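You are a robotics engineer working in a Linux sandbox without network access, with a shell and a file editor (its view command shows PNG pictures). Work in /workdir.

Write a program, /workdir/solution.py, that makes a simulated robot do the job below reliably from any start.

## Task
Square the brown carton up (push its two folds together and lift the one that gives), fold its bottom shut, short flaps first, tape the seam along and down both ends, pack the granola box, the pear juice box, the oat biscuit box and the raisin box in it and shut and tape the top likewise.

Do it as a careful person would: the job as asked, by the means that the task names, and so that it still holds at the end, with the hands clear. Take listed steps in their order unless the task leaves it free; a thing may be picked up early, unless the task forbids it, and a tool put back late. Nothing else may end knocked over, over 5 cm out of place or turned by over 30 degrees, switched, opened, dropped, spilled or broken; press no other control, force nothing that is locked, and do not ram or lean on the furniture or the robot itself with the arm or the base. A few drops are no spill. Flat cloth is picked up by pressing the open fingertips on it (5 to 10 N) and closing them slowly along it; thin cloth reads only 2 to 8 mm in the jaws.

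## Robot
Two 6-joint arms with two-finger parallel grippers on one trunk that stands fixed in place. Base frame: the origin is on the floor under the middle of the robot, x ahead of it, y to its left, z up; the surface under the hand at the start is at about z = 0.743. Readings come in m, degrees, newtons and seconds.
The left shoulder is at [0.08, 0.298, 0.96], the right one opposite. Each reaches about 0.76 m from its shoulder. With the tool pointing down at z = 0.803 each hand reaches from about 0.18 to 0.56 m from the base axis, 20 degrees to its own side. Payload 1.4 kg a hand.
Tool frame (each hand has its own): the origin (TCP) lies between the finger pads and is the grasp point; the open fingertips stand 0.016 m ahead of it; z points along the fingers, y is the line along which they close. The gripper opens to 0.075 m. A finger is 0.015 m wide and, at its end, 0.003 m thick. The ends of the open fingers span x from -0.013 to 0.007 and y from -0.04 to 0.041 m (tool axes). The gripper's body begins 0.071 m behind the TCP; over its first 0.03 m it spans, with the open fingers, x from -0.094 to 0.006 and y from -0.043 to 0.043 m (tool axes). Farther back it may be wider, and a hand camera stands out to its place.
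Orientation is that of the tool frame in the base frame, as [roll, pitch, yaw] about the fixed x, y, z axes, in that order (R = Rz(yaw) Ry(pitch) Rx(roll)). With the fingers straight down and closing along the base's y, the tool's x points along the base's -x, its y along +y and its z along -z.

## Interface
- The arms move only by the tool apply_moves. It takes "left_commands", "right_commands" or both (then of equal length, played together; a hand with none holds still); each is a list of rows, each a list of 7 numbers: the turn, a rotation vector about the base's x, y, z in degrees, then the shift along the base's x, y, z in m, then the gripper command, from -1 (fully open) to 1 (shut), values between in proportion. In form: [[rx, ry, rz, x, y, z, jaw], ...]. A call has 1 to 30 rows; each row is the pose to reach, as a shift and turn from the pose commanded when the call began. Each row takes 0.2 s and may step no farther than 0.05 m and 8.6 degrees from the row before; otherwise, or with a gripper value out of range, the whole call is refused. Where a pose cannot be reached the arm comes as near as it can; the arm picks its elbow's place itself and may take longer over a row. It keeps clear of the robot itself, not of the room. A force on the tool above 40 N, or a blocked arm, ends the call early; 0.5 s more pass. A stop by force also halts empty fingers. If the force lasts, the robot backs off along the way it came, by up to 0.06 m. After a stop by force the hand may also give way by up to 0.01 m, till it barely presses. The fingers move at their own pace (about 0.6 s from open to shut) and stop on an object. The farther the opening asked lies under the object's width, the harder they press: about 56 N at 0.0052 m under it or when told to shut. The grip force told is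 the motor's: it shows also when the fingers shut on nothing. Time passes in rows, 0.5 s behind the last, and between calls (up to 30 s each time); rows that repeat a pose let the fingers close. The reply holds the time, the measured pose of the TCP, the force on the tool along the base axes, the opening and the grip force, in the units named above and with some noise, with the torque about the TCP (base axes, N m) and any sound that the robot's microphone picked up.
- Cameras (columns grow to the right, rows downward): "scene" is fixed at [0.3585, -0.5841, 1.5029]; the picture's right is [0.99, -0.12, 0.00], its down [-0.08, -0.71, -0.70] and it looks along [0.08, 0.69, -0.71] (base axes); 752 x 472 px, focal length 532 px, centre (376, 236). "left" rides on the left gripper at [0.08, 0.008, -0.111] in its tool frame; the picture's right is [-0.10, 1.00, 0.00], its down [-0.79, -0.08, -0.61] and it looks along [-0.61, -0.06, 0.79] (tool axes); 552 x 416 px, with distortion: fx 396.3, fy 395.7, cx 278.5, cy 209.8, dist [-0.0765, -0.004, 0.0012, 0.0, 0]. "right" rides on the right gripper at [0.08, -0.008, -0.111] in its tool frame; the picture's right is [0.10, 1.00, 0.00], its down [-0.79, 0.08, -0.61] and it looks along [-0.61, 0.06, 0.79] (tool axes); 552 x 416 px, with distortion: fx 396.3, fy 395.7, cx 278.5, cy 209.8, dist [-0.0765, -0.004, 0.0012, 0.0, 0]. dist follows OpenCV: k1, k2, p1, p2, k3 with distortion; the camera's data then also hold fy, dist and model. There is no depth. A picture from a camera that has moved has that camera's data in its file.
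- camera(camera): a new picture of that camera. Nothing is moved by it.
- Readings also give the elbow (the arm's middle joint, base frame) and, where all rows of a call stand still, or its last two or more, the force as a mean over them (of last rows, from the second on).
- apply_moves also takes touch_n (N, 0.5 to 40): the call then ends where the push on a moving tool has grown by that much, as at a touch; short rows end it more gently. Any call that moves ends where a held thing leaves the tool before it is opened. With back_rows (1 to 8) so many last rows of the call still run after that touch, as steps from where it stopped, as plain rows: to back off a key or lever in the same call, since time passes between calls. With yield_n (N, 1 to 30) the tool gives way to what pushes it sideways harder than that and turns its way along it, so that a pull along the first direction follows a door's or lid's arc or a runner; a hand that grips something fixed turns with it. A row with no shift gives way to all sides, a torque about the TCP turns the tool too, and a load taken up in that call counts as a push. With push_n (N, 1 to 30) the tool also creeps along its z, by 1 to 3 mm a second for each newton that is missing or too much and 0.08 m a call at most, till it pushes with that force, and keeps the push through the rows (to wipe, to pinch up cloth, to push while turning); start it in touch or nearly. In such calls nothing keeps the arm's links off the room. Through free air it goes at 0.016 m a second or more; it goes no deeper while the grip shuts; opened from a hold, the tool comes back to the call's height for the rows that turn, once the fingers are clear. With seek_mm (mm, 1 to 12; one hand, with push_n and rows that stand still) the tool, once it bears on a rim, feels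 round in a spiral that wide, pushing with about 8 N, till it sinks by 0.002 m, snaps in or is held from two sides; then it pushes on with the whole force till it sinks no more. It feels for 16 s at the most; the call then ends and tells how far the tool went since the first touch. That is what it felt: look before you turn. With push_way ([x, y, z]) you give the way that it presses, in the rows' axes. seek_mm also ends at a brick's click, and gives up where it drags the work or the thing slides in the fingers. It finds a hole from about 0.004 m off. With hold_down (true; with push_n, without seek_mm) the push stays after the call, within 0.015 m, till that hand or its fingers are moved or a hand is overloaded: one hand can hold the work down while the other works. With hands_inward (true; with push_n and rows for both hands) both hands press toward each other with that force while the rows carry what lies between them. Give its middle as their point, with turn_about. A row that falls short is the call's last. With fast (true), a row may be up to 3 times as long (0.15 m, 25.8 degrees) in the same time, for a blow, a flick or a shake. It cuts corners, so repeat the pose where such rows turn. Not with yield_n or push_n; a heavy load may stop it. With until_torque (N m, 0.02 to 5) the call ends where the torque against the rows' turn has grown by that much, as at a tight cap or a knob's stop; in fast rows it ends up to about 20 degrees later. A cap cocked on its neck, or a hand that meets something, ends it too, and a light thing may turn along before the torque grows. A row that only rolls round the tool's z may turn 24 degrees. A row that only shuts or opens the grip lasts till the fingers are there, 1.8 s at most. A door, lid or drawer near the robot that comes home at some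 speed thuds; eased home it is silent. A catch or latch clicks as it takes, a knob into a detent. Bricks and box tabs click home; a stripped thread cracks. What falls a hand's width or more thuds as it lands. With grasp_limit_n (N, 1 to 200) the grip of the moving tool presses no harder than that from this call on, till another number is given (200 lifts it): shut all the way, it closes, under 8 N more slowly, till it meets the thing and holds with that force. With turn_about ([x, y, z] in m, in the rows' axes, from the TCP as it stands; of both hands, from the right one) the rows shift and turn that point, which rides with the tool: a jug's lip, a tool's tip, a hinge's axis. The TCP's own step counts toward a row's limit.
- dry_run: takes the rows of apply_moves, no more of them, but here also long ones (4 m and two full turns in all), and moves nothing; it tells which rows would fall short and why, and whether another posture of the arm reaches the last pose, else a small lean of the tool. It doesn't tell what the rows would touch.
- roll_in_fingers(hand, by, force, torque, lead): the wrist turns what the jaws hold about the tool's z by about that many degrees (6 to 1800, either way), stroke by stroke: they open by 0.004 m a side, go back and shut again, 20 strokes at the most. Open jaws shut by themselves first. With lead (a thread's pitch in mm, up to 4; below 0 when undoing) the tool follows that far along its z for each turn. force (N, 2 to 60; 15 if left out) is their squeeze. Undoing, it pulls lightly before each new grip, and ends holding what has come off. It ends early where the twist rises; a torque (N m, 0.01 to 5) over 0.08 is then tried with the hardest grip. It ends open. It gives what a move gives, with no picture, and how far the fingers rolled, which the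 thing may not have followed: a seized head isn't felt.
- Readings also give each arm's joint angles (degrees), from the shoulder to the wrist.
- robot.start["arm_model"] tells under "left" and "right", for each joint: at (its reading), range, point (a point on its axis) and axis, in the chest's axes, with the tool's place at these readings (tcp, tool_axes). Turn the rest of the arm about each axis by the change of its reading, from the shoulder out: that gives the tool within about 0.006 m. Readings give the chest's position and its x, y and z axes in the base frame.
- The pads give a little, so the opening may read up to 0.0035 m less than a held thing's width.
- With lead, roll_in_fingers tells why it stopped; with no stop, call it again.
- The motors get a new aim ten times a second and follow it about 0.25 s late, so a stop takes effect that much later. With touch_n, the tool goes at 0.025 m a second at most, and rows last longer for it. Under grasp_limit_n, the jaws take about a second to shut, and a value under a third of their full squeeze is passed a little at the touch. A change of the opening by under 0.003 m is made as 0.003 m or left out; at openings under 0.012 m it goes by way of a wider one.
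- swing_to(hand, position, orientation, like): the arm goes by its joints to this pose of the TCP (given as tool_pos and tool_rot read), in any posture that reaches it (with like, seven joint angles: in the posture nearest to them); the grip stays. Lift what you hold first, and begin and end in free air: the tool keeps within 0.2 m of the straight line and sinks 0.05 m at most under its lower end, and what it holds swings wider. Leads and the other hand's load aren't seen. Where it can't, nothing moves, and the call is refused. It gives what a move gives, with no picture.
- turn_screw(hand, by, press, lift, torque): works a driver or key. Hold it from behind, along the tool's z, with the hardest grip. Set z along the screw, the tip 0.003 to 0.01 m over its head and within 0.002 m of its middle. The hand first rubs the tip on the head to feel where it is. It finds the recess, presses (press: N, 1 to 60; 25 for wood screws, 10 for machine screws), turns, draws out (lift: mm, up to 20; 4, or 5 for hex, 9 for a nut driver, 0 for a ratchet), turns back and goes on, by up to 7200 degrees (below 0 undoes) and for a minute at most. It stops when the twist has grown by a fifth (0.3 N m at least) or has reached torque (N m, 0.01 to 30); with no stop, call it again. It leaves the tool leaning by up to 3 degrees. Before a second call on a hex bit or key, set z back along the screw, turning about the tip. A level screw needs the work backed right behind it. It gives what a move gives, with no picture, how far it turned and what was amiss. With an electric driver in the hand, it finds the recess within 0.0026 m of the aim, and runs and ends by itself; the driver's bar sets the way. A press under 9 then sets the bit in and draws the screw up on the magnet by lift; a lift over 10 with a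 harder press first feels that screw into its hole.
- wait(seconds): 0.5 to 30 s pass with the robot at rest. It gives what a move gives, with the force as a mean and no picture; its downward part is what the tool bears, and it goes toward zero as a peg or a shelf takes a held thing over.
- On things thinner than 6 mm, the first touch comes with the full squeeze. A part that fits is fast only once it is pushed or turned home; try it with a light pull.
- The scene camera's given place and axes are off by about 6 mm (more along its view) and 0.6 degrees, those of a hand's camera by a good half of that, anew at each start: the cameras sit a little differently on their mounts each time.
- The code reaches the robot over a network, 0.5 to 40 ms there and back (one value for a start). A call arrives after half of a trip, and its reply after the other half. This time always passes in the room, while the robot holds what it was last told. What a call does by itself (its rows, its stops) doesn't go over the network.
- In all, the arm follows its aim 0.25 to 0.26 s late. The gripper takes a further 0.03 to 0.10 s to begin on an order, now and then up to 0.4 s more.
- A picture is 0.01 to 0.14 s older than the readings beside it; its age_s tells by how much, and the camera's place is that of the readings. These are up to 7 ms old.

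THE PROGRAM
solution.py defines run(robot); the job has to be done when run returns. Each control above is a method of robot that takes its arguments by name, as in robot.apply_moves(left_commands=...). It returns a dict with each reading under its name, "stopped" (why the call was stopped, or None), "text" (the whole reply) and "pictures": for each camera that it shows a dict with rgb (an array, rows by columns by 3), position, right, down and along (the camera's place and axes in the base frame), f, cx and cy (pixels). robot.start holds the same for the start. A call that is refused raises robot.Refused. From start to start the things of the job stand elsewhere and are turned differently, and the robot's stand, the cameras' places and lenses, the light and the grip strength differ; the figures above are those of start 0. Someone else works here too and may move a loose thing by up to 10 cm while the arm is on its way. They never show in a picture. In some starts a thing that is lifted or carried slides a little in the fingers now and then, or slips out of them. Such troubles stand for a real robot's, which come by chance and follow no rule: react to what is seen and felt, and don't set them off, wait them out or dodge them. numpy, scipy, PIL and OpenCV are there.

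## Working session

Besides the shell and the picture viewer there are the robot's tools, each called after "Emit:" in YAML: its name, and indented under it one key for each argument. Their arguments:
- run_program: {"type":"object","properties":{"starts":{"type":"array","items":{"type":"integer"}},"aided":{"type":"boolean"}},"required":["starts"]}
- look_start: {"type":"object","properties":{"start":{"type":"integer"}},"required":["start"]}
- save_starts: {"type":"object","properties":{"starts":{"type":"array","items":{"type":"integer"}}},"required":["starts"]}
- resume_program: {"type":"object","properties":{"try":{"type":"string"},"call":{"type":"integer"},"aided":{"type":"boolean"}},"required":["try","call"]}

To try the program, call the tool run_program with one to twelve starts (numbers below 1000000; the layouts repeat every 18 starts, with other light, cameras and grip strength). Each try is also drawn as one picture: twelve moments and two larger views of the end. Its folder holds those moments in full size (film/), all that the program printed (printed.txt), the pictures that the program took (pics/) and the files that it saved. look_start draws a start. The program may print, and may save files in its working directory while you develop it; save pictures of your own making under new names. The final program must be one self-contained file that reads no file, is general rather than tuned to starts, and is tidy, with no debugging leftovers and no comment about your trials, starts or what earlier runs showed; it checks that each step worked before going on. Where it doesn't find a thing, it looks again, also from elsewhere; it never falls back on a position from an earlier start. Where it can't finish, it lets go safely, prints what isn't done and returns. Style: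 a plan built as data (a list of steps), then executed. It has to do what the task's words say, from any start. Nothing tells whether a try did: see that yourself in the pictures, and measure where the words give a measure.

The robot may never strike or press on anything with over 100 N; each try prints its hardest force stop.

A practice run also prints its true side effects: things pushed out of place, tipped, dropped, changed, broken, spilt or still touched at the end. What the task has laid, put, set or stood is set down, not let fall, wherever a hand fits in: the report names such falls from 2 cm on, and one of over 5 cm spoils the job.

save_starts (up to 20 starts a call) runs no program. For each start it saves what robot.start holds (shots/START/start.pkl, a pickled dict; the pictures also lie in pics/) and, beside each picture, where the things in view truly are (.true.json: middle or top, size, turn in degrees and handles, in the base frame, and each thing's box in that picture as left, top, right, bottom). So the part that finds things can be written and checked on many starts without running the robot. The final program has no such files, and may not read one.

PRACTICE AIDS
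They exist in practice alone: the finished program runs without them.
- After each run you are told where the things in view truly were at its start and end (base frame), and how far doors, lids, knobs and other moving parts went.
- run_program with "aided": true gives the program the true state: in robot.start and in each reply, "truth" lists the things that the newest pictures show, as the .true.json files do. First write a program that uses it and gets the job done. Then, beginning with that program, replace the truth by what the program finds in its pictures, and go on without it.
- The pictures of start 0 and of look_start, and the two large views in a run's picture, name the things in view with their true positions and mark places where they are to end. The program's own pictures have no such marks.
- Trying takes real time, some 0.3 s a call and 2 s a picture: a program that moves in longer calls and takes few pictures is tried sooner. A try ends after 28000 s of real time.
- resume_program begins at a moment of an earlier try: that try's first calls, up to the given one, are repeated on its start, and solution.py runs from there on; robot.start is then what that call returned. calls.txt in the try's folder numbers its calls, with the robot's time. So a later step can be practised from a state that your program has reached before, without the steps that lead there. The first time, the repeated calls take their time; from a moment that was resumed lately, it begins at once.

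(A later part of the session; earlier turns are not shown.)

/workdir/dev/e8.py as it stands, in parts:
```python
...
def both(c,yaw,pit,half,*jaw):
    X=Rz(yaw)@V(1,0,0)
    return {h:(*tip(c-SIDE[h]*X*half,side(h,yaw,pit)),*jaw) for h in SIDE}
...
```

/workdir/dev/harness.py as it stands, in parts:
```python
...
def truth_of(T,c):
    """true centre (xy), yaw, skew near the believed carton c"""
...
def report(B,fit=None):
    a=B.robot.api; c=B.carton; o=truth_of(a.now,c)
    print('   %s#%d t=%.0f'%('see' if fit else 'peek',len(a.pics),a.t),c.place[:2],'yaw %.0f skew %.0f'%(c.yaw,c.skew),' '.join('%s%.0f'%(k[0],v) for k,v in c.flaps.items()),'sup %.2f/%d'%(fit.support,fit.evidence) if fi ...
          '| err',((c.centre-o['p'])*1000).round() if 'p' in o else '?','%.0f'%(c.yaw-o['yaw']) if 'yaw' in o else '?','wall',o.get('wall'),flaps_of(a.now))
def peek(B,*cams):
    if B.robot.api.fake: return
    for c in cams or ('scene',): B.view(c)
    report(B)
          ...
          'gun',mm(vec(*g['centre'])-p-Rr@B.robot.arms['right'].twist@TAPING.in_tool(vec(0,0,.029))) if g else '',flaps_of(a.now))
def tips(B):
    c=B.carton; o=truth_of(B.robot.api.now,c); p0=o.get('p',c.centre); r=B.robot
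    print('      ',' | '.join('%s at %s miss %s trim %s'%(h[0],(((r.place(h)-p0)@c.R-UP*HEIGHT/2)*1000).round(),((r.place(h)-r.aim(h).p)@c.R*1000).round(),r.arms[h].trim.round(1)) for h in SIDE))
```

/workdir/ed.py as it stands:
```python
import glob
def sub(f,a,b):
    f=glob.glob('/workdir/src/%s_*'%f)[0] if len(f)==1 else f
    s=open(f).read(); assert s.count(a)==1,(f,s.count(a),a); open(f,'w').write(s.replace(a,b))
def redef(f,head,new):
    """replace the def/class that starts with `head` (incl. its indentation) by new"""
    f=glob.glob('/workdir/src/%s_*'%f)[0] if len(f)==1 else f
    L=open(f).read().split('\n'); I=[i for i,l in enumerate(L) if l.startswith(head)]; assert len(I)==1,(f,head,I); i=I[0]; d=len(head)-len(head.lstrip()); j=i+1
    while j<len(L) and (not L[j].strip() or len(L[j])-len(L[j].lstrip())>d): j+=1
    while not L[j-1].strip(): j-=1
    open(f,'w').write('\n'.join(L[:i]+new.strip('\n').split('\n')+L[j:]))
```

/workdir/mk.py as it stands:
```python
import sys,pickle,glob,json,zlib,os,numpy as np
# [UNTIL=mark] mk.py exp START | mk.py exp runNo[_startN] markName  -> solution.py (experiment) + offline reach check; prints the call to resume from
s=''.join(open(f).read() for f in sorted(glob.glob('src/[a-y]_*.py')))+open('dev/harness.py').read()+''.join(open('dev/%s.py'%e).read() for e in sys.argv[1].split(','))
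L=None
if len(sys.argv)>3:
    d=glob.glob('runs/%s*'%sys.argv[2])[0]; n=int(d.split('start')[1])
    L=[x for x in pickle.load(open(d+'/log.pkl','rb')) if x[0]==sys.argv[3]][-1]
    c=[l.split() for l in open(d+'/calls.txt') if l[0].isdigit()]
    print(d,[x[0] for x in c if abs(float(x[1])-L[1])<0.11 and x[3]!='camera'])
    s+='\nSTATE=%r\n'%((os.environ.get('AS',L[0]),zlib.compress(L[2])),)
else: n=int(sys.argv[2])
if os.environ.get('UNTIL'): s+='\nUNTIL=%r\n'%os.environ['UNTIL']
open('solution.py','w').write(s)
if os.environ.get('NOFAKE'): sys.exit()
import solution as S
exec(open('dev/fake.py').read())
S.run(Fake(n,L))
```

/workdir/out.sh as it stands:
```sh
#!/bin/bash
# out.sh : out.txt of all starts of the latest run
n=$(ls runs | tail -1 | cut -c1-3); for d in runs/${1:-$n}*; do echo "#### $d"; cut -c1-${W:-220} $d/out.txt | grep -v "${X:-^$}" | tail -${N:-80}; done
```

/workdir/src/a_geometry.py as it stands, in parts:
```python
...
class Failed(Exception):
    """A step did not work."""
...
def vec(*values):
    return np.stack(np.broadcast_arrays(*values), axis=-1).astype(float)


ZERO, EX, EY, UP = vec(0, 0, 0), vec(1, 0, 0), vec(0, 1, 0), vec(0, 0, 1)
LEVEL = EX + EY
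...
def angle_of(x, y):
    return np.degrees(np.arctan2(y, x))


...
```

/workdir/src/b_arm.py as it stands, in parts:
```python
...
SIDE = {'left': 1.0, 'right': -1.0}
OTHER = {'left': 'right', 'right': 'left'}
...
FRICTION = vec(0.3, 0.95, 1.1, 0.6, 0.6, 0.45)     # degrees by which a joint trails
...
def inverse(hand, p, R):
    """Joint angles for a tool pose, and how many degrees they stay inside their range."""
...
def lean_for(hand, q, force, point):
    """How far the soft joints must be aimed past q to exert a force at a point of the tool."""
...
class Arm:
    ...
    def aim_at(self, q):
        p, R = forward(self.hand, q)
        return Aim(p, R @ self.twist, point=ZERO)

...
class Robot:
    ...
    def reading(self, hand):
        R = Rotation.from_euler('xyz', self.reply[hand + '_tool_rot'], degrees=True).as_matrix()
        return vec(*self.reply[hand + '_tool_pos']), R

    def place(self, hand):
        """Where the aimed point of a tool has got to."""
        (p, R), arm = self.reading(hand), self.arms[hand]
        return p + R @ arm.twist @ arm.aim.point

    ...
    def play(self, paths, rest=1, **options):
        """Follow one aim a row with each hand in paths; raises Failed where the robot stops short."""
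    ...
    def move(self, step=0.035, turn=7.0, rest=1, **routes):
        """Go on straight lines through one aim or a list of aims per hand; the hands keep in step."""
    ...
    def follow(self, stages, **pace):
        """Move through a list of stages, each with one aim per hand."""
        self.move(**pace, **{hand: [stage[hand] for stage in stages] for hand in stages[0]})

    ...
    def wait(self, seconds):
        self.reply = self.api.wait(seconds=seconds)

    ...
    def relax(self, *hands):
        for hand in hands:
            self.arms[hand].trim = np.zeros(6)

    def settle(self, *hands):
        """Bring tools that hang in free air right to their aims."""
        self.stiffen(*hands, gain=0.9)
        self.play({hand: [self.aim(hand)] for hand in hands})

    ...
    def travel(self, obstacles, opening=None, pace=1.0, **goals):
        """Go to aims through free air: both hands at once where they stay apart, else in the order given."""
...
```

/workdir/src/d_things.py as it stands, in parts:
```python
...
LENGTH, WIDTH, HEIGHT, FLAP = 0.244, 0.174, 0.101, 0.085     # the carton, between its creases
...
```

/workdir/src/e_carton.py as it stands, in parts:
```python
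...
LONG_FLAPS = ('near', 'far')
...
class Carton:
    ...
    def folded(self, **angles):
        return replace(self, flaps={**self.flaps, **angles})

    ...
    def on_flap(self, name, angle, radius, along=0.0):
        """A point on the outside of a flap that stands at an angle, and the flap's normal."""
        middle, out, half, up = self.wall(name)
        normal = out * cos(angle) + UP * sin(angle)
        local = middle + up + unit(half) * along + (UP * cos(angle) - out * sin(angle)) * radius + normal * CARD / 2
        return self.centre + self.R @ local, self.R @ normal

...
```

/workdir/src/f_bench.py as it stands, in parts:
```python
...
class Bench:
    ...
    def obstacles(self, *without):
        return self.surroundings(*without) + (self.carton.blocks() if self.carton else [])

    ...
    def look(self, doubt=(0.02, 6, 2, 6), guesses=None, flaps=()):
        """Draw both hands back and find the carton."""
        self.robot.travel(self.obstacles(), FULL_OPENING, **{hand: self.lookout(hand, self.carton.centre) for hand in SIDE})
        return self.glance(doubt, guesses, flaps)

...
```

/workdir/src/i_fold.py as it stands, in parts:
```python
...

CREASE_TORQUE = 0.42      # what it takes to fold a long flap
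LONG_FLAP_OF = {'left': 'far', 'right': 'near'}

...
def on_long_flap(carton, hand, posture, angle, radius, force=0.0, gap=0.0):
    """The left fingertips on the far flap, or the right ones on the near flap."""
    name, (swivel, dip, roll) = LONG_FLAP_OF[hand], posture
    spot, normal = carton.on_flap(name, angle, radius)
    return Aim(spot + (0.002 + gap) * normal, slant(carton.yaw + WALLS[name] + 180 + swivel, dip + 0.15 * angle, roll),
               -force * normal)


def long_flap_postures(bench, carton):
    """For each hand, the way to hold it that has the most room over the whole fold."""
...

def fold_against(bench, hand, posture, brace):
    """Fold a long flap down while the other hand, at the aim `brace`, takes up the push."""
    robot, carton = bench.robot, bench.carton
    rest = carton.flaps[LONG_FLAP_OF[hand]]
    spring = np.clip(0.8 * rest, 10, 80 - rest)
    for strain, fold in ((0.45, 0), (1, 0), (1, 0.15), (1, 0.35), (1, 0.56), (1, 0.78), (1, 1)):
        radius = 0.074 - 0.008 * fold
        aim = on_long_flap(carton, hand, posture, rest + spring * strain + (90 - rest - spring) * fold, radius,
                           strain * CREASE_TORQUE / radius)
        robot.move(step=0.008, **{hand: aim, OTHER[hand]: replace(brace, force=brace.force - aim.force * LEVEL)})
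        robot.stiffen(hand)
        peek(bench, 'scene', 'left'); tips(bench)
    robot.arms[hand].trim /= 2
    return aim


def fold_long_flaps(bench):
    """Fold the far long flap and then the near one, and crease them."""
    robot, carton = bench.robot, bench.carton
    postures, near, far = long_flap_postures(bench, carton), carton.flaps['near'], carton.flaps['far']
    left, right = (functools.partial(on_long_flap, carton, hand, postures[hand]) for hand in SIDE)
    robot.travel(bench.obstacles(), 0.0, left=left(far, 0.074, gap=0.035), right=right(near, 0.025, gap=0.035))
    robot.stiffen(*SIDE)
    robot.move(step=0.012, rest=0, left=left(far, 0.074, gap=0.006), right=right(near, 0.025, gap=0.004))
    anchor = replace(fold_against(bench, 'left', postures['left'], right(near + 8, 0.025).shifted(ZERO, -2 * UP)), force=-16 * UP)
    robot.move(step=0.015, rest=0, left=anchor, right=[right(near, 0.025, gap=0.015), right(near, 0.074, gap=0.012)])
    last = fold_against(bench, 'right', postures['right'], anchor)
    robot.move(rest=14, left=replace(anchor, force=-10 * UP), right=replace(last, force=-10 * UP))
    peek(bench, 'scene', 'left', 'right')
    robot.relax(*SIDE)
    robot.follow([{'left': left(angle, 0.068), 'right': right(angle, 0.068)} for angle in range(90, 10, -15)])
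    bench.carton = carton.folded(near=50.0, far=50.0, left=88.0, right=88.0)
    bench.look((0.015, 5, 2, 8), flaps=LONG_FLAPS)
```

```bash
cd /workdir && grep "l at" runs/052_start14/out.txt | cut -c1-80 | head -8; head -3 runs/052_start14/out.txt | cut -c1-100; cat runs/032_start14/out.txt | cut -c1-150 | head -40
```

```text
       l at [84.  3. 64.] miss [  6.   2. -11.] trim [-0.4 -0.5 -0.2 -0.2  0.2 -
       l at [74.  2. 64.] miss [  4.   1. -10.] trim [-0.6 -0.6 -1.1  0.4  0.4 -
       l at [68.  3. 61.] miss [11.  1. -9.] trim [-1.1 -0.6 -1.7  0.7  1.1 -0.6
       l at [63.  1. 60.] miss [22. -1.  0.] trim [-2.  -0.6 -1.6  0.8  2.3 -0.9
       l at [63. -4. 52.] miss [31. -7.  7.] trim [-2.  -0.1 -1.4  1.8  4.3 -1.1
       l at [64. -7. 42.] miss [ 39. -10.  17.] trim [-2.   0.7 -1.1  3.1  6.  -
       l at [ 71. -11.  26.] miss [ 48. -13.  21.] trim [-2.   1.6 -0.6  4.7  6.
       l at [82. -4. -1.] miss [59. -6. -6.] trim [-1.   0.8 -0.3  2.4  3.  -0.8
left 0.01879952400694314 [ 60.  35. -60.]
right 0.019362476491699733 [-30.  15.   0.]
   peek#2 t=150 [ 0.449 -0.148] yaw 43 skew 0 n25 f0 l82 r86  | err [-6. -3.  1.] -1 wall 90.3 bb=6 
lbf=96 lw=88 rbf=96 rw=88 | r [0.414, -0.188, 0.867] axis [0.0, 0.0, 1.0]
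  t=160.3 l [ 0.505 -0.074  0.993] err [-1. -5.  7.] lag [-1.4  0.2  0.9  5.9  3.1 -1. ] F [9.0, -1.5, 3.7] op 0.0
  t=160.3 r [ 0.335 -0.072  0.98 ] err [ 4. -3. -6.] lag [-0.8 -0.7 -0.9 -4.7  2.7 -0.9] F [-8.4, -0.8, -3.4] op 0.0
bbf=13 fbf=9 lbf=96 lw=88 rbf=96 rw=88 | r [0.417, -0.189, 0.867] axis [0.0, 0.0, 1.0]
  t=161.6 l [ 0.488 -0.073  0.985] err [-9. -4. -1.] lag [-1.1  0.6  0.5  5.9  1.5 -0.8] F [8.8, -2.4, 3.1] op 0.0
  t=161.6 r [ 0.338 -0.073  0.98 ] err [-1. -4. -5.] lag [-0.6 -0.4 -1.  -4.8  2.6 -1. ] F [-9.2, -1.0, -3.0] op 0.0
bbf=25 fbf=10 lbf=96 lw=88 rbf=96 rw=88 | r [0.421, -0.189, 0.867] axis [0.0, 0.0, 1.0]
  t=162.8 l [ 0.484 -0.065  0.975] err [-2.  4. -8.] lag [-1.4  0.4  0.9  5.4  1.5 -1.1] F [9.3, -0.9, 3.5] op 0.0
  t=162.8 r [ 0.35  -0.073  0.98 ] err [-1. -4. -3.] lag [-0.5 -0.1 -0.7 -4.5  2.3 -0.8] F [-8.0, -1.5, -1.8] op 0.0
bbf=35 fbf=11 lbf=96 lw=88 rbf=96 rw=88 | r [0.439, -0.184, 0.867] axis [0.0, 0.0, 1.0]
  t=164.0 l [ 0.482 -0.062  0.973] err [ 9.  7. -4.] lag [-1.8  0.7  0.9  7.3  2.6 -1.5] F [9.3, -1.2, 4.2] op 0.0
  t=164.0 r [ 0.356 -0.07   0.978] err [-8. -1. -0.] lag [-0.6  1.  -0.6 -4.5  2.9 -1.1] F [-10.5, -3.7, 0.7] op 0.0
bbf=37 fbf=16 lbf=96 lw=88 rbf=96 rw=88 | r [0.441, -0.181, 0.867] axis [0.0, 0.0, 1.0]
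  t=165.2 l [ 0.478 -0.063  0.971] err [18.  6.  2.] lag [-2.1  0.7  2.   8.6  3.7 -1.8] F [10.9, -1.7, 4.7] op 0.0
  t=165.2 r [ 0.37  -0.069  0.97 ] err [-6.  0.  1.] lag [-0.4  1.2  0.2 -4.1  3.2 -1.1] F [-8.7, -2.8, 3.2] op 0.0
bbf=39 fbf=33 lbf=96 lw=88 rbf=96 rw=88 | r [0.44, -0.181, 0.867] axis [0.0, 0.0, 1.0]
  t=166.6 l [ 0.444 -0.066  0.954] err [-4.  3. -1.] lag [-1.3  1.7  1.4  6.4  2.2 -0.7] F [6.5, -1.8, 6.1] op 0.0
  t=166.6 r [ 0.386 -0.067  0.958] err [-2.  2.  2.] lag [-0.4  1.3  0.9 -2.3  2.9 -0.8] F [-9.2, -1.9, 4.0] op 0.0
bbf=72 btf=3 fbf=54 ftf=-2 lbf=96 lw=88 rbf=96 rw=88 | r [0.443, -0.181, 0.867] axis [0.0, 0.0, 1.0]
  t=168.0 l [ 0.445 -0.058  0.939] err [ 5. 11. -1.] lag [-2.1  2.   1.3  4.9  1.5  0.3] F [4.9, 5.6, 6.0] op 0.0
  t=168.0 r [ 0.392 -0.066  0.942] err [-3.  3.  3.] lag [-0.3  1.8  0.9 -0.5  2.9 -0.8] F [-7.0, -2.6, 5.8] op 0.0
bbf=82 fbf=75 lbf=96 lw=88 rbf=96 rw=88 | r [0.442, -0.181, 0.867] axis [0.0, 0.0, 1.0]
  t=169.2 l [ 0.448 -0.057  0.928] err [11. 12.  4.] lag [-3.   2.   2.2  2.7  0.7  0.7] F [-0.8, 11.5, 6.3] op 0.0
  t=169.2 r [ 0.394 -0.066  0.929] err [-5.  3.  4.] lag [-0.1  2.7  0.8  0.9  2.9 -0.9] F [-2.9, -4.1, 12.7] op 0.0
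bbf=90 fbf=90 lbf=97 lw=89 rbf=96 rw=89 | r [0.443, -0.182, 0.867] axis [0.0, 0.0, 1.0]
  t=172.6 l [ 0.448 -0.056  0.926] err [11. 13.  4.] lag [-2.8  3.9  3.7  5.5 -1.   0.9] F [0.6, 10.2, 11.7] op 0.0
  t=172.6 r [ 0.393 -0.066  0.927] err [-6.  3.  5.] lag [-0.2  4.1  2.1  5.   4.2 -0.9] F [-5.1, -6.2, 16.7] op 0.0
bbf=90 fbf=91 lbf=98 lw=89 rbf=96 rw=89 | r [0.443, -0.182, 0.867] axis [0.0, 0.0, 1.0]
== mark held 172.6
bbf=51 fbf=52 lbf=97 rbf=96 rw=88 | r [0.442, -0.185, 0.867] axis [0.0, 0.0, 1.0]
== mark folded 176.2
{'name': 'red tape gun', 'centre': [0.619, -0.508, 0.76], 'size': [0.307, 0.125, 0.058], 'yaw': -28.0, 'tilt': 0, 'foot_top_z': [0.731, 0.789], 'handl
0.0217
{'name': 'red tape gun', 'centre': [0.429, -0.423, 0.76], 'size': [0.307, 0.125, 0.058], 'yaw': 52.0, 'tilt': 0, 'foot_top_z': [0.731, 0.789], 'handle
0.0217
bbf=51 fbf=52 lbf=97 rbf=96 rw=88 | r [0.442, -0.185, 0.867] axis [0.0, 0.0, 1.0]
{'name': 'red tape gun', 'centre': [0.413, -0.316, 1.104], 'size': [0.307, 0.125, 0.058], 'yaw': 100.0, 'tilt': 90, 'foot_top_z': [0.948, 1.261], 'han
bbf=90 fbf=89 ftf=-4 lbf=96 lw=88 rbf=96 rw=88 | r [0.448, -0.184, 0.867] axis [0.0, 0.0, 1.0]
== mark end 214.9
```

```bash
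cd /workdir && cat > /tmp/e.py <<'EOF'
from ed import *
redef('i','def fold_against','''
def fold_against(bench, hand, posture, brace):
    """Fold a long flap down, pushing harder where it sticks; the other hand, at the aim `brace`, takes up the push."""
    robot, carton, name = bench.robot, bench.carton, LONG_FLAP_OF[hand]
    crease, outward = carton.on_flap(name, 0, 0)
    angle, force = carton.flaps[name], 4.0
    for _ in range(16):
        aim = on_long_flap(carton, hand, posture, min(90, angle + 8 + angle / 6), 0.073, force)
        robot.move(step=0.008, **{hand: aim, OTHER[hand]: replace(brace, force=brace.force - aim.force * LEVEL)})
        tip = robot.place(hand) - crease
        gained = angle_of(tip[2], -tip @ outward) - angle
        angle, force = angle + gained, np.clip(force + (7 - gained) / 6, 4, 11)
        peek(bench, 'scene', 'left'); tips(bench, angle, force)
        if angle > 76:
            return on_long_flap(carton, hand, posture, 90, 0.068, 16)
    raise Failed(f'the {name} flap does not fold')
''')
redef('i','def fold_long_flaps','''
def fold_long_flaps(bench):
    """Fold the near long flap, which keeps the short ones out of the way of the far one; then crease both."""
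    robot, carton = bench.robot, bench.carton
    postures, near, far = long_flap_postures(bench, carton), carton.flaps['near'], carton.flaps['far']
    left, right = (functools.partial(on_long_flap, carton, hand, postures[hand]) for hand in SIDE)
    robot.travel(bench.obstacles(), 0.0, left=left(far, 0.025, gap=0.03), right=right(near, 0.073, gap=0.03))
    robot.move(step=0.012, left=left(far, 0.025, gap=0.01), right=right(near, 0.073, gap=0.012))
    robot.settle(*SIDE)
    anchor = fold_against(bench, 'right', postures['right'], left(far, 0.025))
    robot.move(step=0.015, right=anchor, left=[left(far, 0.025, gap=0.015), left(far, 0.073, gap=0.015)])
    robot.settle('left')
    last = fold_against(bench, 'left', postures['left'], anchor)
    robot.move(rest=14, left=replace(last, force=-10 * UP), right=replace(anchor, force=-10 * UP))
    peek(bench, 'scene', 'left', 'right')
    robot.relax(*SIDE)
    robot.follow([{'left': left(angle, 0.068), 'right': right(angle, 0.068)} for angle in range(90, 10, -15)])
    bench.carton = carton.folded(near=50.0, far=50.0, left=88.0, right=88.0)
    bench.look((0.015, 5, 2, 8), flaps=LONG_FLAPS)
''')
sub('i','CREASE_TORQUE = 0.42      # what it takes to fold a long flap\n',"")
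redef('dev/harness.py','def tips','''
def felt(r,h):
    a=r.arms[h]; q=inverse(h,*r.reading(h))[0]; lag=inverse(h,a.command.p,a.command.R)[0]-q
    J=np.array([lean_for(h,q,e,a.aim.point) for e in np.eye(3)]).T
    return np.linalg.lstsq(J/FRICTION[:,None],lag/FRICTION,rcond=None)[0]
def tips(B,*x):
    c=B.carton; o=truth_of(B.robot.api.now,c); p0=o.get('p',c.centre); r=B.robot
    if not r.api.fake: print('      ',np.round(x,1),' | '.join('%s at %s miss %s F %s'%(h[0],(((r.place(h)-p0)@c.R-UP*HEIGHT/2)*1000).round(),((r.place(h)-r.aim(h).p)@c.R*1000).round(),(felt(r,h)@c.R).round(1)) for h in SIDE))
''')
sub('dev/harness.py',"""c.place[:2],'yaw %.0f skew %.0f'%(c.yaw,c.skew),' '.join('%s%.0f'%(k[0],v) for k,v in c.flaps.items()),'sup %.2f/%d'%(fit.support,fit.evidence) if fit else '',""",
"""*((c.place[:2],'yaw %.0f skew %.0f'%(c.yaw,c.skew),' '.join('%s%.0f'%(k[0],v) for k,v in c.flaps.items()),'sup %.2f/%d'%(fit.support,fit.evidence)) if fit else ()),""")
EOF
python3 /tmp/e.py && UNTIL=longs python3 mk.py h1 049_start14 turn
```

```text
runs/049_start14 ['80']
kinematics ok, cpu 0
```

Emit:
resume_program:
  try: "049_start14"
  call: 80
  aided: true

```text
start 14: the program ran to its end; ended at 183 s after 59 calls; force stops 0; side effects: none; picture: runs/053_start14/film.png
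truly, at the start (base frame, m): brown carton middle [0.406, -0.132, 0.732], turned -104.0 degrees; granola box middle [0.365, 0.134, 0.749], turned 25.0 degrees; brown carton inside top [0.362, -0.121, 0.819], turned -104.0 degrees; pear juice box middle [0.308, 0.313, 0.749], turned 147.0 degrees; oat biscuit box middle [0.606, 0.206, 0.746], turned 83.0 degrees; raisin box middle [0.521, 0.278, 0.743], turned 93.0 degrees; brown carton left bottom flap middle [0.327, -0.076, 0.739], turned to 0.0 degrees (shut 90.0, open 0.0); brown carton front bottom flap middle [0.315, -0.109, 0.732], turned to 0.0 degrees (shut 90.0, open 0.0); brown carton left wall middle [0.414, -0.098, 0.739], turned to 2.0 degrees (shut 90.0, open 0.0); brown carton back bottom flap middle [0.272, -0.274, 0.742], turned to 0.0 degrees (shut 90.0, open 0.0); brown carton right bottom flap middle [0.267, -0.309, 0.735], turned to -0.0 degrees (shut 90.0, open 0.0); brown carton back wall middle [0.363, -0.297, 0.742], turned to 178.0 degrees (shut 90.0, open 0.0); brown carton left top flap middle [0.502, -0.121, 0.739], turned to 0.0 degrees (shut 90.0, open 0.0); brown carton front top flap middle [0.497, -0.156, 0.732], turned to 0.0 degrees (shut 90.0, open 0.0); brown carton right wall middle [0.355, -0.331, 0.735], turned to 2.0 degrees (shut 90.0, open 0.0); brown carton back top flap middle [0.454, -0.32, 0.742], turned to 0.0 degrees (shut 90.0, open 0.0)
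truly, at the end (base frame, m): brown carton middle [0.369, -0.302, 0.867], turned -37.0 degrees; granola box middle [0.365, 0.134, 0.749], turned 25.0 degrees; brown carton inside top [0.422, -0.233, 0.912], turned -37.0 degrees; pear juice box middle [0.308, 0.313, 0.749], turned 147.0 degrees; oat biscuit box middle [0.606, 0.206, 0.746], turned 83.0 degrees; raisin box middle [0.521, 0.278, 0.743], turned 93.0 degrees; brown carton front bottom flap middle [0.389, -0.276, 0.945], turned to 50.9 degrees (shut 90.0, open 0.0); brown carton left bottom flap middle [0.359, -0.186, 0.916], turned to 87.5 degrees (shut 90.0, open 0.0); brown carton left wall middle [0.325, -0.159, 0.867], turned to 89.7 degrees (shut 90.0, open 0.0); brown carton back bottom flap middle [0.474, -0.165, 0.961], turned to 1.4 degrees (shut 90.0, open 0.0); brown carton right bottom flap middle [0.485, -0.28, 0.916], turned to 87.2 degrees (shut 90.0, open 0.0); brown carton back wall middle [0.475, -0.164, 0.867], turned to 90.3 degrees (shut 90.0, open 0.0); brown carton left top flap middle [0.325, -0.159, 0.777], turned to 0.0 degrees (shut 90.0, open 0.0); brown carton front top flap middle [0.373, -0.297, 0.773], turned to 7.4 degrees (shut 90.0, open 0.0); brown carton right wall middle [0.519, -0.306, 0.867], turned to 89.7 degrees (shut 90.0, open 0.0); brown carton back top flap middle [0.475, -0.163, 0.773], turned to -1.1 degrees (shut 90.0, open 0.0)
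truly, parts that move: brown carton left bottom flap turns from 90 (shut) to 0 (open) degrees: 0 at the start, 0 to 90 on the way, 87.5 at the end; brown carton front bottom flap turns from 90 (shut) to 0 (open) degrees: 0 at the start, 0 to 90.3 on the way, 50.9 at the end; brown carton left wall turns from 90 (shut) to 0 (open) degrees: 2 at the start, 2 to 90.3 on the way, 89.7 at the end; brown carton back bottom flap turns from 90 (shut) to 0 (open) degrees: 0 at the start, 0 to 10.9 on the way, 1.4 at the end; brown carton right bottom flap turns from 90 (shut) to 0 (open) degrees: -0 at the start, -0 to 90 on the way, 87.2 at the end; brown carton back wall turns from 90 (shut) to 0 (open) degrees: 178 at the start, 89.7 to 178 on the way, 90.3 at the end; brown carton left top flap turns from 90 (shut) to 0 (open) degrees: 0 at the start, 0 to 0 on the way, 0 at the end; brown carton front top flap turns from 90 (shut) to 0 (open) degrees: 0 at the start, -0.5 to 17.5 on the way, 7.4 at the end
```

```bash
cd /workdir && W=170 ./out.sh
```

```text
#### runs/053_start14
left 0.01879952400694314 [ 60.  35. -60.]
right 0.019362476491699733 [-30.  15.   0.]
   peek#2 t=152 | err [-14.  -3.   1.] -3 wall 90.3 bt=2 fb=27 lb=84 rb=85
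       [32.8  4. ] l at [89.  6. 20.] miss [10. -1. -6.] F [-4.4 -0.8  0.5] | r at [-59.   1.  66.] miss [-2. -6.  4.] F [ 1.3  2.6 -0.4]
   peek#4 t=153 | err [-20.  -5.   1.] -4 wall 90.2 bt=3 fb=32 lb=85 rb=86
       [39.5  4.1] l at [88.  8. 20.] miss [15. -2. -6.] F [-4.7 -1.   0.2] | r at [-55.  -0.  63.] miss [ -1. -10.   9.] F [ 0.8  3.3 -0.8]
   peek#6 t=154 | err [-19.  -4.   1.] -4 wall 90.0 bt=2 fb=44 lb=87 rb=87
       [46.9  4. ] l at [89.  8. 20.] miss [15. -2. -6.] F [-4.2 -0.7  0.3] | r at [-46.   1.  56.] miss [ 0. -9.  9.] F [ 1.2  2.6 -2. ]
   peek#8 t=156 | err [-19.  -4.   1.] -4 wall 90.0 bt=2 fb=54 lb=88 rb=88
       [54.2  4. ] l at [89.  8. 20.] miss [15. -2. -6.] F [-3.7 -0.8  0.2] | r at [-39.   1.  49.] miss [ 1. -8. 11.] F [ 3.1  1.2 -3.6]
   peek#10 t=157 | err [-19.  -4.   1.] -4 wall 90.0 bt=2 fb=63 lb=88 rb=88
       [60.2  4.2] l at [89.  8. 20.] miss [15. -2. -6.] F [-3.2 -0.9  0.4] | r at [-33.   1.  42.] miss [ 2. -9. 14.] F [ 2.   1.4 -3.8]
   peek#12 t=158 | err [-19.  -4.   1.] -4 wall 90.0 bt=2 fb=72 lb=89 rb=89
       [66.5  4.3] l at [90.  8. 20.] miss [15. -2. -6.] F [-2.8 -1.   0.3] | r at [-28.   2.  35.] miss [ 4. -8. 15.] F [ 2.5  0.7 -5.2]
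   peek#14 t=160 | err [-18.  -3.   1.] -4 wall 90.0 fb=82 lb=89 rb=89
       [73.5  4.3] l at [90.  8. 20.] miss [15. -2. -6.] F [-2.1 -0.5  0.5] | r at [-24.   5.  25.] miss [ 6. -5. 14.] F [ 1.1  0.9 -5. ]
   peek#16 t=160 | err [-18.  -3.   1.] -4 wall 90.0 fb=88 lb=90 rb=90
       [78.3  4.6] l at [90.  8. 22.] miss [14. -2. -4.] F [-1.8 -0.6  0.5] | r at [-22.   6.  18.] miss [ 7. -4. 13.] F [ 1.2  0.6 -5.3]
   peek#18 t=165 | err [ 1. 17.  3.] -4 wall 90.0 bb=4 bt=-2 fb=90 ft=18 lb=90 rb=90
       [18.1  4. ] l at [83. 14. 59.] miss [-10.   3. -17.] F [-2.8 -1.1 -0.4] | r at [-4. 19.  9.] miss [2. 8. 2.] F [  1.4   0.1 -14. ]
   peek#20 t=167 | err [ 1. 17.  3.] -4 wall 90.0 bb=8 bt=-2 fb=90 ft=18 lb=90 rb=90
       [23.7  4.2] l at [79. 15. 54.] miss [ 12.   4. -15.] F [-5.8 -1.6 -3.8] | r at [-4. 20.  9.] miss [2. 8. 2.] F [  0.3   0.3 -13.6]
   peek#22 t=168 | err [ 1. 17.  3.] -4 wall 90.0 bb=10 bt=-2 fb=90 ft=18 lb=90 rb=90
       [26.5  4.9] l at [77. 15. 52.] miss [ 17.   3. -13.] F [-6.6 -2.2 -5.7] | r at [-4. 20.  9.] miss [2. 8. 2.] F [  0.2   0.3 -13.6]
   peek#24 t=169 | err [ 1. 17.  3.] -4 wall 90.0 bb=11 bt=-2 fb=90 ft=18 lb=90 rb=90
       [28.4  5.8] l at [76. 14. 50.] miss [ 20.   3. -12.] F [-7.3 -2.1 -6. ] | r at [-4. 21.  8.] miss [2. 9. 1.] F [  0.4   0.3 -13.5]
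   peek#26 t=170 | err [18. 34.  3.] -6 wall 89.9 bb=7 bt=-2 fb=90 ft=18 lb=90 rb=90
       [50.6  4. ] l at [80. 19. 40.] miss [  2.   6. -20.] F [-4.7  1.1 -2.4] | r at [15. 22.  2.] miss [-2. 10. -5.] F [  0.5   0.5 -12.2]
   peek#28 t=172 | err [18. 34.  3.] -6 wall 89.9 bb=4 bt=-2 fb=90 ft=18 lb=90 rb=90
       [69.1  4. ] l at [84. 20. 19.] miss [ 26.   7. -16.] F [-6.1 -2.8 -6.8] | r at [15. 22. -1.] miss [-3. 10. -8.] F [ -3.5   1.1 -11.3]
   peek#30 t=173 | err [18. 35.  3.] -6 wall 89.9 bt=-2 fb=90 ft=18 lb=90 rb=90
       [84.7  4. ] l at [84. 20.  7.] miss [33.  7. -2.] F [ -5.7  -5.1 -10. ] | r at [15. 22.  1.] miss [-4.  9. -6.] F [ -3.    0.2 -12.6]
   peek#33 t=177 | err [18. 35.  3.] -6 wall 89.8 bt=-2 fb=90 ft=18 lb=90 rb=90
   see#36 t=183 [ 0.42  -0.236] yaw 53 skew -1 n51 f2 l87 r89 sup 0.59/154 | err [-2. -3.  1.] -0 wall 89.7 fb=51 ft=7 lb=88 rb=87
== mark longs 183.4 cpu 3
== mark end 183.4 cpu 3
```

```bash
cd /workdir
cat > dev/h3.py <<'EOF'
def main(B,done):
    r=B.robot; D=[]
    for P in ((10,-8,103,70,0,0),(10,30,75,10,30,-30),(0,10,125,-30,-40,50)):
        for s in (1,-1,1):
            Q={h:vec(*P)*vec(SIDE[h],1,1,1,SIDE[h],SIDE[h]) for h in SIDE}
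            r.travel(B.obstacles(),0.0,**{h:r.arms[h].aim_at(Q[h]-s*4) for h in SIDE})
            r.play({h:[r.arms[h].aim_at(Q[h]-s*k) for k in (3,2,1,0)] for h in SIDE})
            lag=lambda h:inverse(h,r.arms[h].command.p,r.arms[h].command.R)[0]-inverse(h,*r.reading(h))[0]
            a=[lag(h) for h in SIDE]; r.wait(1.0)
            print(s,*[x.round(2) for x in a],'later',*[lag(h).round(2) for h in SIDE],[round((r.place(h)-r.aim(h).p)[2]*1000) for h in SIDE])
EOF
python3 mk.py h3 14
```

```text
kinematics ok, cpu 0
```

Emit:
run_program:
  starts: [14,17,3]
  aided: true

```text
start 14: the program ran to its end; ended at 47 s after 27 calls; force stops 0; side effects: none; picture: runs/054_start14/film.png
truly, at the start (base frame, m): brown carton middle [0.406, -0.132, 0.732], turned -104.0 degrees; granola box middle [0.365, 0.134, 0.749], turned 25.0 degrees; brown carton inside top [0.362, -0.121, 0.819], turned -104.0 degrees; pear juice box middle [0.308, 0.313, 0.749], turned 147.0 degrees; oat biscuit box middle [0.606, 0.206, 0.746], turned 83.0 degrees; raisin box middle [0.521, 0.278, 0.743], turned 93.0 degrees; brown carton left bottom flap middle [0.327, -0.076, 0.739], turned to 0.0 degrees (shut 90.0, open 0.0); brown carton front bottom flap middle [0.315, -0.109, 0.732], turned to 0.0 degrees (shut 90.0, open 0.0); brown carton left wall middle [0.414, -0.098, 0.739], turned to 2.0 degrees (shut 90.0, open 0.0); brown carton back bottom flap middle [0.272, -0.274, 0.742], turned to 0.0 degrees (shut 90.0, open 0.0); brown carton right bottom flap middle [0.267, -0.309, 0.735], turned to -0.0 degrees (shut 90.0, open 0.0); brown carton back wall middle [0.363, -0.297, 0.742], turned to 178.0 degrees (shut 90.0, open 0.0); brown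 carton left top flap middle [0.502, -0.121, 0.739], turned to 0.0 degrees (shut 90.0, open 0.0); brown carton front top flap middle [0.497, -0.156, 0.732], turned to 0.0 degrees (shut 90.0, open 0.0); brown carton right wall middle [0.355, -0.331, 0.735], turned to 2.0 degrees (shut 90.0, open 0.0); brown carton back top flap middle [0.454, -0.32, 0.742], turned to 0.0 degrees (shut 90.0, open 0.0)
truly, at the end (base frame, m): granola box middle [0.365, 0.134, 0.749], turned 25.0 degrees; brown carton inside top [0.362, -0.121, 0.819], turned -104.0 degrees; pear juice box middle [0.308, 0.313, 0.749], turned 147.0 degrees; oat biscuit box middle [0.606, 0.206, 0.746], turned 83.0 degrees; raisin box middle [0.521, 0.278, 0.743], turned 93.0 degrees; red tape gun middle [0.546, -0.501, 0.76], turned -19.0 degrees; brown carton right top flap middle [0.442, -0.353, 0.735], turned to -0.0 degrees (shut 90.0, open 0.0); brown carton back top flap middle [0.454, -0.32, 0.742], turned to 0.0 degrees (shut 90.0, open 0.0); brown carton right wall middle [0.355, -0.331, 0.735], turned to 2.0 degrees (shut 90.0, open 0.0); brown carton back wall middle [0.363, -0.297, 0.742], turned to 178.0 degrees (shut 90.0, open 0.0); brown carton right bottom flap middle [0.267, -0.309, 0.735], turned to -0.0 degrees (shut 90.0, open 0.0); brown carton back bottom flap middle [0.272, -0.274, 0.742], turned to 0.0 degrees (shut 90.0, open 0.0); brown carton front top flap middle [0.497, -0.156, 0.732], turned to 0.0 degrees (shut 90.0, open 0.0); brown carton left top flap middle [0.502, -0.121, 0.739], turned to 0.0 degrees (shut 90.0, open 0.0); leaflet middle [0.734, -0.142, 0.863], turned -84.0 degrees; brown carton left wall middle [0.414, -0.098, 0.739], turned to 2.0 degrees (shut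 90.0, open 0.0)
truly, parts that move: brown carton left bottom flap turns from 90 (shut) to 0 (open) degrees: 0 at the start, 0 to 0 on the way, 0 at the end; brown carton front bottom flap turns from 90 (shut) to 0 (open) degrees: 0 at the start, 0 to 0 on the way, 0 at the end; brown carton left wall turns from 90 (shut) to 0 (open) degrees: 2 at the start, 2 to 2 on the way, 2 at the end; brown carton back bottom flap turns from 90 (shut) to 0 (open) degrees: 0 at the start, 0 to 0 on the way, 0 at the end; brown carton right bottom flap turns from 90 (shut) to 0 (open) degrees: -0 at the start, -0 to -0 on the way, -0 at the end; brown carton back wall turns from 90 (shut) to 0 (open) degrees: 178 at the start, 178 to 178 on the way, 178 at the end; brown carton left top flap turns from 90 (shut) to 0 (open) degrees: 0 at the start, 0 to 0 on the way, 0 at the end; brown carton front top flap turns from 90 (shut) to 0 (open) degrees: 0 at the start, 0 to 0 on the way, 0 at the end

start 17: the program ran to its end; ended at 47 s after 27 calls; force stops 0; side effects: none; picture: runs/054_start17/film.png
truly, at the start (base frame, m): brown carton middle [0.449, -0.088, 0.733], turned -69.0 degrees; granola box middle [0.242, 0.072, 0.75], turned -106.0 degrees; brown carton inside top [0.408, -0.104, 0.82], turned -69.0 degrees; pear juice box middle [0.348, 0.309, 0.75], turned -173.0 degrees; oat biscuit box middle [0.485, 0.124, 0.747], turned 19.0 degrees; raisin box middle [0.484, 0.244, 0.744], turned -112.0 degrees; brown carton left bottom flap middle [0.353, -0.087, 0.74], turned to 0.0 degrees (shut 90.0, open 0.0); brown carton front bottom flap middle [0.362, -0.122, 0.733], turned to 0.0 degrees (shut 90.0, open 0.0); brown carton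 left wall middle [0.437, -0.055, 0.74], turned to 2.0 degrees (shut 90.0, open 0.0); brown carton back bottom flap middle [0.423, -0.28, 0.743], turned to 0.0 degrees (shut 90.0, open 0.0); brown carton left top flap middle [0.521, -0.023, 0.74], turned to 0.0 degrees (shut 90.0, open 0.0); brown carton front top flap middle [0.537, -0.054, 0.733], turned to 0.0 degrees (shut 90.0, open 0.0); brown carton back wall middle [0.511, -0.246, 0.743], turned to 178.0 degrees (shut 90.0, open 0.0); brown carton right bottom flap middle [0.439, -0.311, 0.736], turned to -0.0 degrees (shut 90.0, open 0.0); brown carton right wall middle [0.523, -0.279, 0.736], turned to 2.0 degrees (shut 90.0, open 0.0); brown carton back top flap middle [0.598, -0.212, 0.743], turned to 0.0 degrees (shut 90.0, open 0.0)
truly, at the end (base frame, m): brown carton middle [0.449, -0.088, 0.733], turned -69.0 degrees; granola box middle [0.242, 0.072, 0.75], turned -106.0 degrees; brown carton inside top [0.408, -0.104, 0.82], turned -69.0 degrees; pear juice box middle [0.348, 0.309, 0.75], turned -173.0 degrees; oat biscuit box middle [0.485, 0.124, 0.747], turned 19.0 degrees; raisin box middle [0.484, 0.244, 0.744], turned -112.0 degrees; red tape gun middle [0.509, -0.533, 0.761], turned -10.0 degrees; brown carton right bottom flap middle [0.439, -0.311, 0.736], turned to -0.0 degrees (shut 90.0, open 0.0); brown carton right wall middle [0.523, -0.279, 0.736], turned to 2.0 degrees (shut 90.0, open 0.0); brown carton back bottom flap middle [0.423, -0.28, 0.743], turned to 0.0 degrees (shut 90.0, open 0.0); brown carton back wall middle [0.511, -0.246, 0.743], turned to 178.0 degrees (shut 90.0, open 0.0); brown carton right top flap middle [0.607, -0.247, 0.736], turned to -0.0 degrees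 (shut 90.0, open 0.0); brown carton back top flap middle [0.598, -0.212, 0.743], turned to 0.0 degrees (shut 90.0, open 0.0); brown carton front bottom flap middle [0.362, -0.122, 0.733], turned to 0.0 degrees (shut 90.0, open 0.0)
truly, parts that move: brown carton left bottom flap turns from 90 (shut) to 0 (open) degrees: 0 at the start, 0 to 0 on the way, 0 at the end; brown carton front bottom flap turns from 90 (shut) to 0 (open) degrees: 0 at the start, 0 to 0 on the way, 0 at the end; brown carton left wall turns from 90 (shut) to 0 (open) degrees: 2 at the start, 2 to 2 on the way, 2 at the end; brown carton back bottom flap turns from 90 (shut) to 0 (open) degrees: 0 at the start, 0 to 0 on the way, 0 at the end; brown carton left top flap turns from 90 (shut) to 0 (open) degrees: 0 at the start, 0 to 0 on the way, 0 at the end; brown carton front top flap turns from 90 (shut) to 0 (open) degrees: 0 at the start, 0 to 0 on the way, 0 at the end; brown carton back wall turns from 90 (shut) to 0 (open) degrees: 178 at the start, 178 to 178 on the way, 178 at the end; brown carton right bottom flap turns from 90 (shut) to 0 (open) degrees: -0 at the start, -0 to -0 on the way, -0 at the end

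start 3: the program ran to its end; ended at 46 s after 27 calls; force stops 0; side effects: none; picture: runs/054_start3/film.png
truly, at the start (base frame, m): brown carton middle [0.467, -0.284, 0.746], turned -100.0 degrees; granola box middle [0.412, -0.008, 0.762], turned 172.0 degrees; brown carton inside top [0.423, -0.276, 0.832], turned -100.0 degrees; pear juice box middle [0.474, 0.119, 0.762], turned -103.0 degrees; oat biscuit box middle [0.646, -0.093, 0.759], turned 170.0 degrees; raisin box middle [0.539, -0.097, 0.756], turned -91.0 degrees; brown carton left bottom flap middle [0.384, -0.234, 0.753], turned to 0.0 degrees (shut 90.0, open 0.0); brown carton front bottom flap middle [0.374, -0.268, 0.746], turned to 0.0 degrees (shut 90.0, open 0.0); brown carton left wall middle [0.473, -0.249, 0.753], turned to 2.0 degrees (shut 90.0, open 0.0); brown carton back bottom flap middle [0.345, -0.435, 0.755], turned to 0.0 degrees (shut 90.0, open 0.0); brown carton right bottom flap middle [0.343, -0.471, 0.749], turned to -0.0 degrees (shut 90.0, open 0.0); brown carton back wall middle [0.438, -0.451, 0.755], turned to 178.0 degrees (shut 90.0, open 0.0); brown carton left top flap middle [0.561, -0.265, 0.753], turned to 0.0 degrees (shut 90.0, open 0.0); brown carton front top flap middle [0.559, -0.3, 0.746], turned to 0.0 degrees (shut 90.0, open 0.0); brown carton right wall middle [0.431, -0.486, 0.749], turned to 2.0 degrees (shut 90.0, open 0.0); brown carton back top flap middle [0.53, -0.468, 0.755], turned to 0.0 degrees (shut 90.0, open 0.0)
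truly, at the end (base frame, m): granola box middle [0.412, -0.008, 0.762], turned 172.0 degrees; brown carton inside top [0.423, -0.276, 0.832], turned -100.0 degrees; pear juice box middle [0.474, 0.119, 0.762], turned -103.0 degrees; oat biscuit box middle [0.646, -0.093, 0.759], turned 170.0 degrees; raisin box middle [0.539, -0.097, 0.756], turned -91.0 degrees; brown carton back top flap middle [0.53, -0.468, 0.755], turned to 0.0 degrees (shut 90.0, open 0.0); brown carton back wall middle [0.438, -0.451, 0.755], turned to 178.0 degrees (shut 90.0, open 0.0); brown carton right top flap middle [0.52, -0.501, 0.749], turned to -0.0 degrees (shut 90.0, open 0.0); brown carton right wall middle [0.431, -0.486, 0.749], turned to 2.0 degrees (shut 90.0, open 0.0); brown carton back bottom flap middle [0.345, -0.435, 0.755], turned to 0.0 degrees (shut 90.0, open 0.0); brown carton front top flap middle [0.559, -0.3, 0.746], turned to 0.0 degrees (shut 90.0, open 0.0); brown carton right bottom flap middle [0.343, -0.471, 0.749], turned to -0.0 degrees (shut 90.0, open 0.0); brown carton left top flap middle [0.561, -0.265, 0.753], turned to 0.0 degrees (shut 90.0, open 0.0); brown carton left wall middle [0.473, -0.249, 0.753], turned to 2.0 degrees (shut 90.0, open 0.0); brown carton front bottom flap middle [0.374, -0.268, 0.746], turned to 0.0 degrees (shut 90.0, open 0.0); brown carton left bottom flap middle [0.384, -0.234, 0.753], turned to 0.0 degrees (shut 90.0, open 0.0)
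truly, parts that move: brown carton left bottom flap turns from 90 (shut) to 0 (open) degrees: 0 at the start, 0 to 0 on the way, 0 at the end; brown carton front bottom flap turns from 90 (shut) to 0 (open) degrees: 0 at the start, 0 to 0 on the way, 0 at the end; brown carton left wall turns from 90 (shut) to 0 (open) degrees: 2 at the start, 2 to 2 on the way, 2 at the end; brown carton back bottom flap turns from 90 (shut) to 0 (open) degrees: 0 at the start, 0 to 0 on the way, 0 at the end; brown carton right bottom flap turns from 90 (shut) to 0 (open) degrees: -0 at the start, -0 to -0 on the way, -0 at the end; brown carton back wall turns from 90 (shut) to 0 (open) degrees: 178 at the start, 178 to 178 on the way, 178 at the end; brown carton left top flap turns from 90 (shut) to 0 (open) degrees: 0 at the start, 0 to 0 on the way, 0 at the end; brown carton front top flap turns from 90 (shut) to 0 (open) degrees: 0 at the start, 0 to 0 on the way, 0 at the end
```

```bash
cd /workdir && W=190 ./out.sh
```

```text
#### runs/054_start14
1 [0.21 0.62 0.6  1.04 0.4  0.46] [0.3  0.48 1.1  0.47 0.7  0.45] later [0.21 0.63 0.59 1.03 0.28 0.36] [0.24 0.45 1.11 0.39 0.59 0.39] [-4, -2]
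-1 [-0.84 -0.52 -1.36 -0.87 -0.79 -0.77] [-0.47 -1.15 -0.6  -0.9  -0.74 -0.61] later [-0.75 -0.43 -1.34 -0.79 -0.79 -0.79] [-0.42 -1.08 -0.58 -0.9  -0.73 -0.57] [1, 2]
1 [0.86 0.52 1.15 0.48 0.62 0.9 ] [0.4  0.5  1.08 0.58 0.6  0.45] later [0.89 0.52 1.15 0.48 0.62 0.92] [0.43 0.42 1.15 0.48 0.61 0.48] [-2, -2]
1 [0.23 1.24 0.98 0.72 0.67 0.26] [0.25 1.05 1.37 0.48 0.69 0.73] later [0.23 1.23 1.   0.68 0.58 0.21] [0.25 1.06 1.32 0.54 0.6  0.68] [2, 2]
-1 [-0.27 -1.32 -1.7  -0.58 -0.54 -0.66] [-0.19 -1.44 -1.23 -0.84 -0.72 -0.35] later [-0.29 -1.36 -1.65 -0.61 -0.56 -0.67] [-0.22 -1.41 -1.26 -0.84 -0.74 -0.36] [-8, -6]
1 [0.34 1.64 0.66 0.73 0.57 0.43] [ 0.49  1.63 -0.06  1.27  1.02  0.75] later [0.33 1.62 0.69 0.69 0.48 0.38] [ 0.48  1.65 -0.09  1.31  0.92  0.7 ] [4, 0]
1 [0.65 0.47 0.77 1.34 0.93 0.71] [0.47 1.19 0.45 0.89 1.18 0.43] later [0.63 0.51 0.7  1.38 0.81 0.66] [0.41 1.16 0.44 0.89 1.02 0.37] [-4, -2]
-1 [-0.32 -0.95 -1.54 -0.87 -0.45 -0.37] [-0.37 -1.13 -1.05 -0.98 -0.63 -0.77] later [-0.33 -0.94 -1.55 -0.87 -0.39 -0.25] [-0.35 -1.11 -0.98 -1.15 -0.47 -0.71] [-4, -2]
1 [0.44 1.01 0.34 1.26 0.65 0.52] [0.35 1.3  0.08 1.3  0.83 0.48] later [0.44 1.01 0.34 1.26 0.65 0.52] [0.34 1.28 0.12 1.26 0.73 0.44] [-3, -2]
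== mark end 46.9 cpu 0
#### runs/054_start17
1 [0.44 0.83 0.71 0.71 0.41 0.49] [0.46 0.78 0.89 0.68 0.77 0.7 ] later [0.41 0.77 0.75 0.63 0.3  0.46] [0.43 0.82 0.85 0.68 0.66 0.67] [-2, -2]
-1 [-0.52 -1.03 -0.91 -1.01 -0.63 -0.57] [-0.55 -0.97 -1.07 -0.91 -0.76 -0.7 ] later [-0.5  -1.04 -0.9  -1.01 -0.5  -0.45] [-0.39 -0.88 -1.05 -0.82 -0.65 -0.63] [0, 0]
1 [0.15 0.75 0.84 0.76 0.26 0.31] [0.47 0.56 0.87 0.62 0.77 0.71] later [0.13 0.66 0.92 0.66 0.13 0.19] [0.43 0.6  0.84 0.62 0.66 0.67] [-2, -3]
1 [0.36 1.21 0.96 0.86 0.59 0.44] [0.41 1.17 1.06 0.55 0.84 0.88] later [0.35 1.17 1.03 0.8  0.49 0.39] [0.37 1.22 0.99 0.55 0.63 0.84] [2, 1]
-1 [-0.4  -1.67 -0.63 -1.31 -0.69 -0.59] [-0.32 -1.62 -1.14 -0.84 -0.46 -0.66] later [-0.4  -1.66 -0.65 -1.12 -0.63 -0.63] [-0.33 -1.61 -1.18 -0.75 -0.5  -0.61] [-5, -7]
1 [0.42 1.38 0.65 1.02 0.8  0.63] [0.36 1.21 0.93 0.86 0.81 1.01] later [0.43 1.41 0.6  1.04 0.81 0.63] [0.32 1.25 0.91 0.85 0.62 0.84] [2, 2]
1 [0.52 1.15 1.   0.55 0.48 0.73] [0.41 0.74 0.9  1.07 0.6  0.67] later [0.51 1.12 1.   0.6  0.37 0.69] [0.41 0.72 0.88 1.12 0.6  0.67] [0, -2]
-1 [-0.44 -1.29 -0.98 -1.23 -0.87 -0.44] [-0.31 -1.26 -1.16 -0.97 -0.42 -0.5 ] later [-0.43 -1.31 -0.94 -1.27 -0.77 -0.4 ] [-0.32 -1.29 -1.09 -0.9  -0.48 -0.53] [-4, -3]
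1 [0.5  1.14 1.01 0.47 0.84 0.86] [0.35 1.2  0.78 0.77 0.66 0.6 ] later [0.47 1.17 0.93 0.37 0.73 0.54] [0.35 1.22 0.75 0.77 0.66 0.6 ] [0, 0]
== mark end 47.1 cpu 0
#### runs/054_start3
1 [0.28 0.85 0.77 0.53 0.49 0.43] [0.39 0.88 0.55 0.92 0.65 0.63] later [0.32 0.88 0.75 0.52 0.5  0.47] [0.37 0.88 0.55 0.92 0.52 0.51] [-2, -3]
-1 [-0.45 -1.06 -0.92 -0.88 -0.61 -0.5 ] [-0.55 -0.88 -0.86 -1.11 -0.71 -0.5 ] later [-0.44 -1.03 -0.85 -0.87 -0.49 -0.4 ] [-0.46 -0.89 -0.85 -1.11 -0.69 -0.41] [1, 1]
1 [0.34 1.05 0.57 0.74 0.56 0.69] [0.24 0.4  1.06 0.68 0.61 0.49] later [0.29 0.92 0.57 0.66 0.42 0.54] [0.23 0.46 1.01 0.67 0.48 0.39] [-3, -2]
1 [0.39 1.23 0.57 1.13 0.95 0.56] [0.2  1.32 0.54 1.08 0.55 0.65] later [0.38 1.21 0.58 1.04 0.74 0.52] [0.2  1.36 0.45 1.15 0.46 0.61] [0, 1]
-1 [-0.31 -1.67 -1.07 -0.76 -0.75 -0.62] [-0.31 -1.26 -1.33 -1.1  -0.79 -0.31] later [-0.31 -1.66 -1.1  -0.72 -0.66 -0.57] [-0.3  -1.31 -1.26 -1.16 -0.69 -0.26] [-7, -6]
1 [0.32 1.4  0.56 0.83 0.9  0.76] [0.3  1.08 0.72 1.3  0.71 0.66] later [0.3  1.38 0.53 0.9  0.71 0.73] [0.31 1.02 0.84 1.19 0.74 0.6 ] [1, 1]
1 [0.37 0.68 0.9  1.25 0.79 0.48] [0.36 0.92 0.76 1.04 0.65 0.68] later [0.33 0.74 0.71 1.21 0.45 0.45] [0.35 0.88 0.74 1.08 0.54 0.65] [-2, -1]
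-1 [-0.42 -1.22 -1.17 -1.04 -0.77 -0.58] [-0.36 -1.01 -1.02 -1.16 -0.58 -0.48] later [-0.42 -1.22 -1.16 -1.07 -0.68 -0.54] [-0.36 -0.99 -1.1  -0.85 -0.51 -0.28] [-4, -1]
1 [0.39 1.18 0.63 0.72 0.69 0.8 ] [0.42 0.83 0.94 0.9  0.8  0.47] later [0.25 1.22 0.64 0.62 0.4  0.79] [0.42 0.84 0.86 0.98 0.8  0.47] [-1, -1]
== mark end 46.3 cpu 0
```

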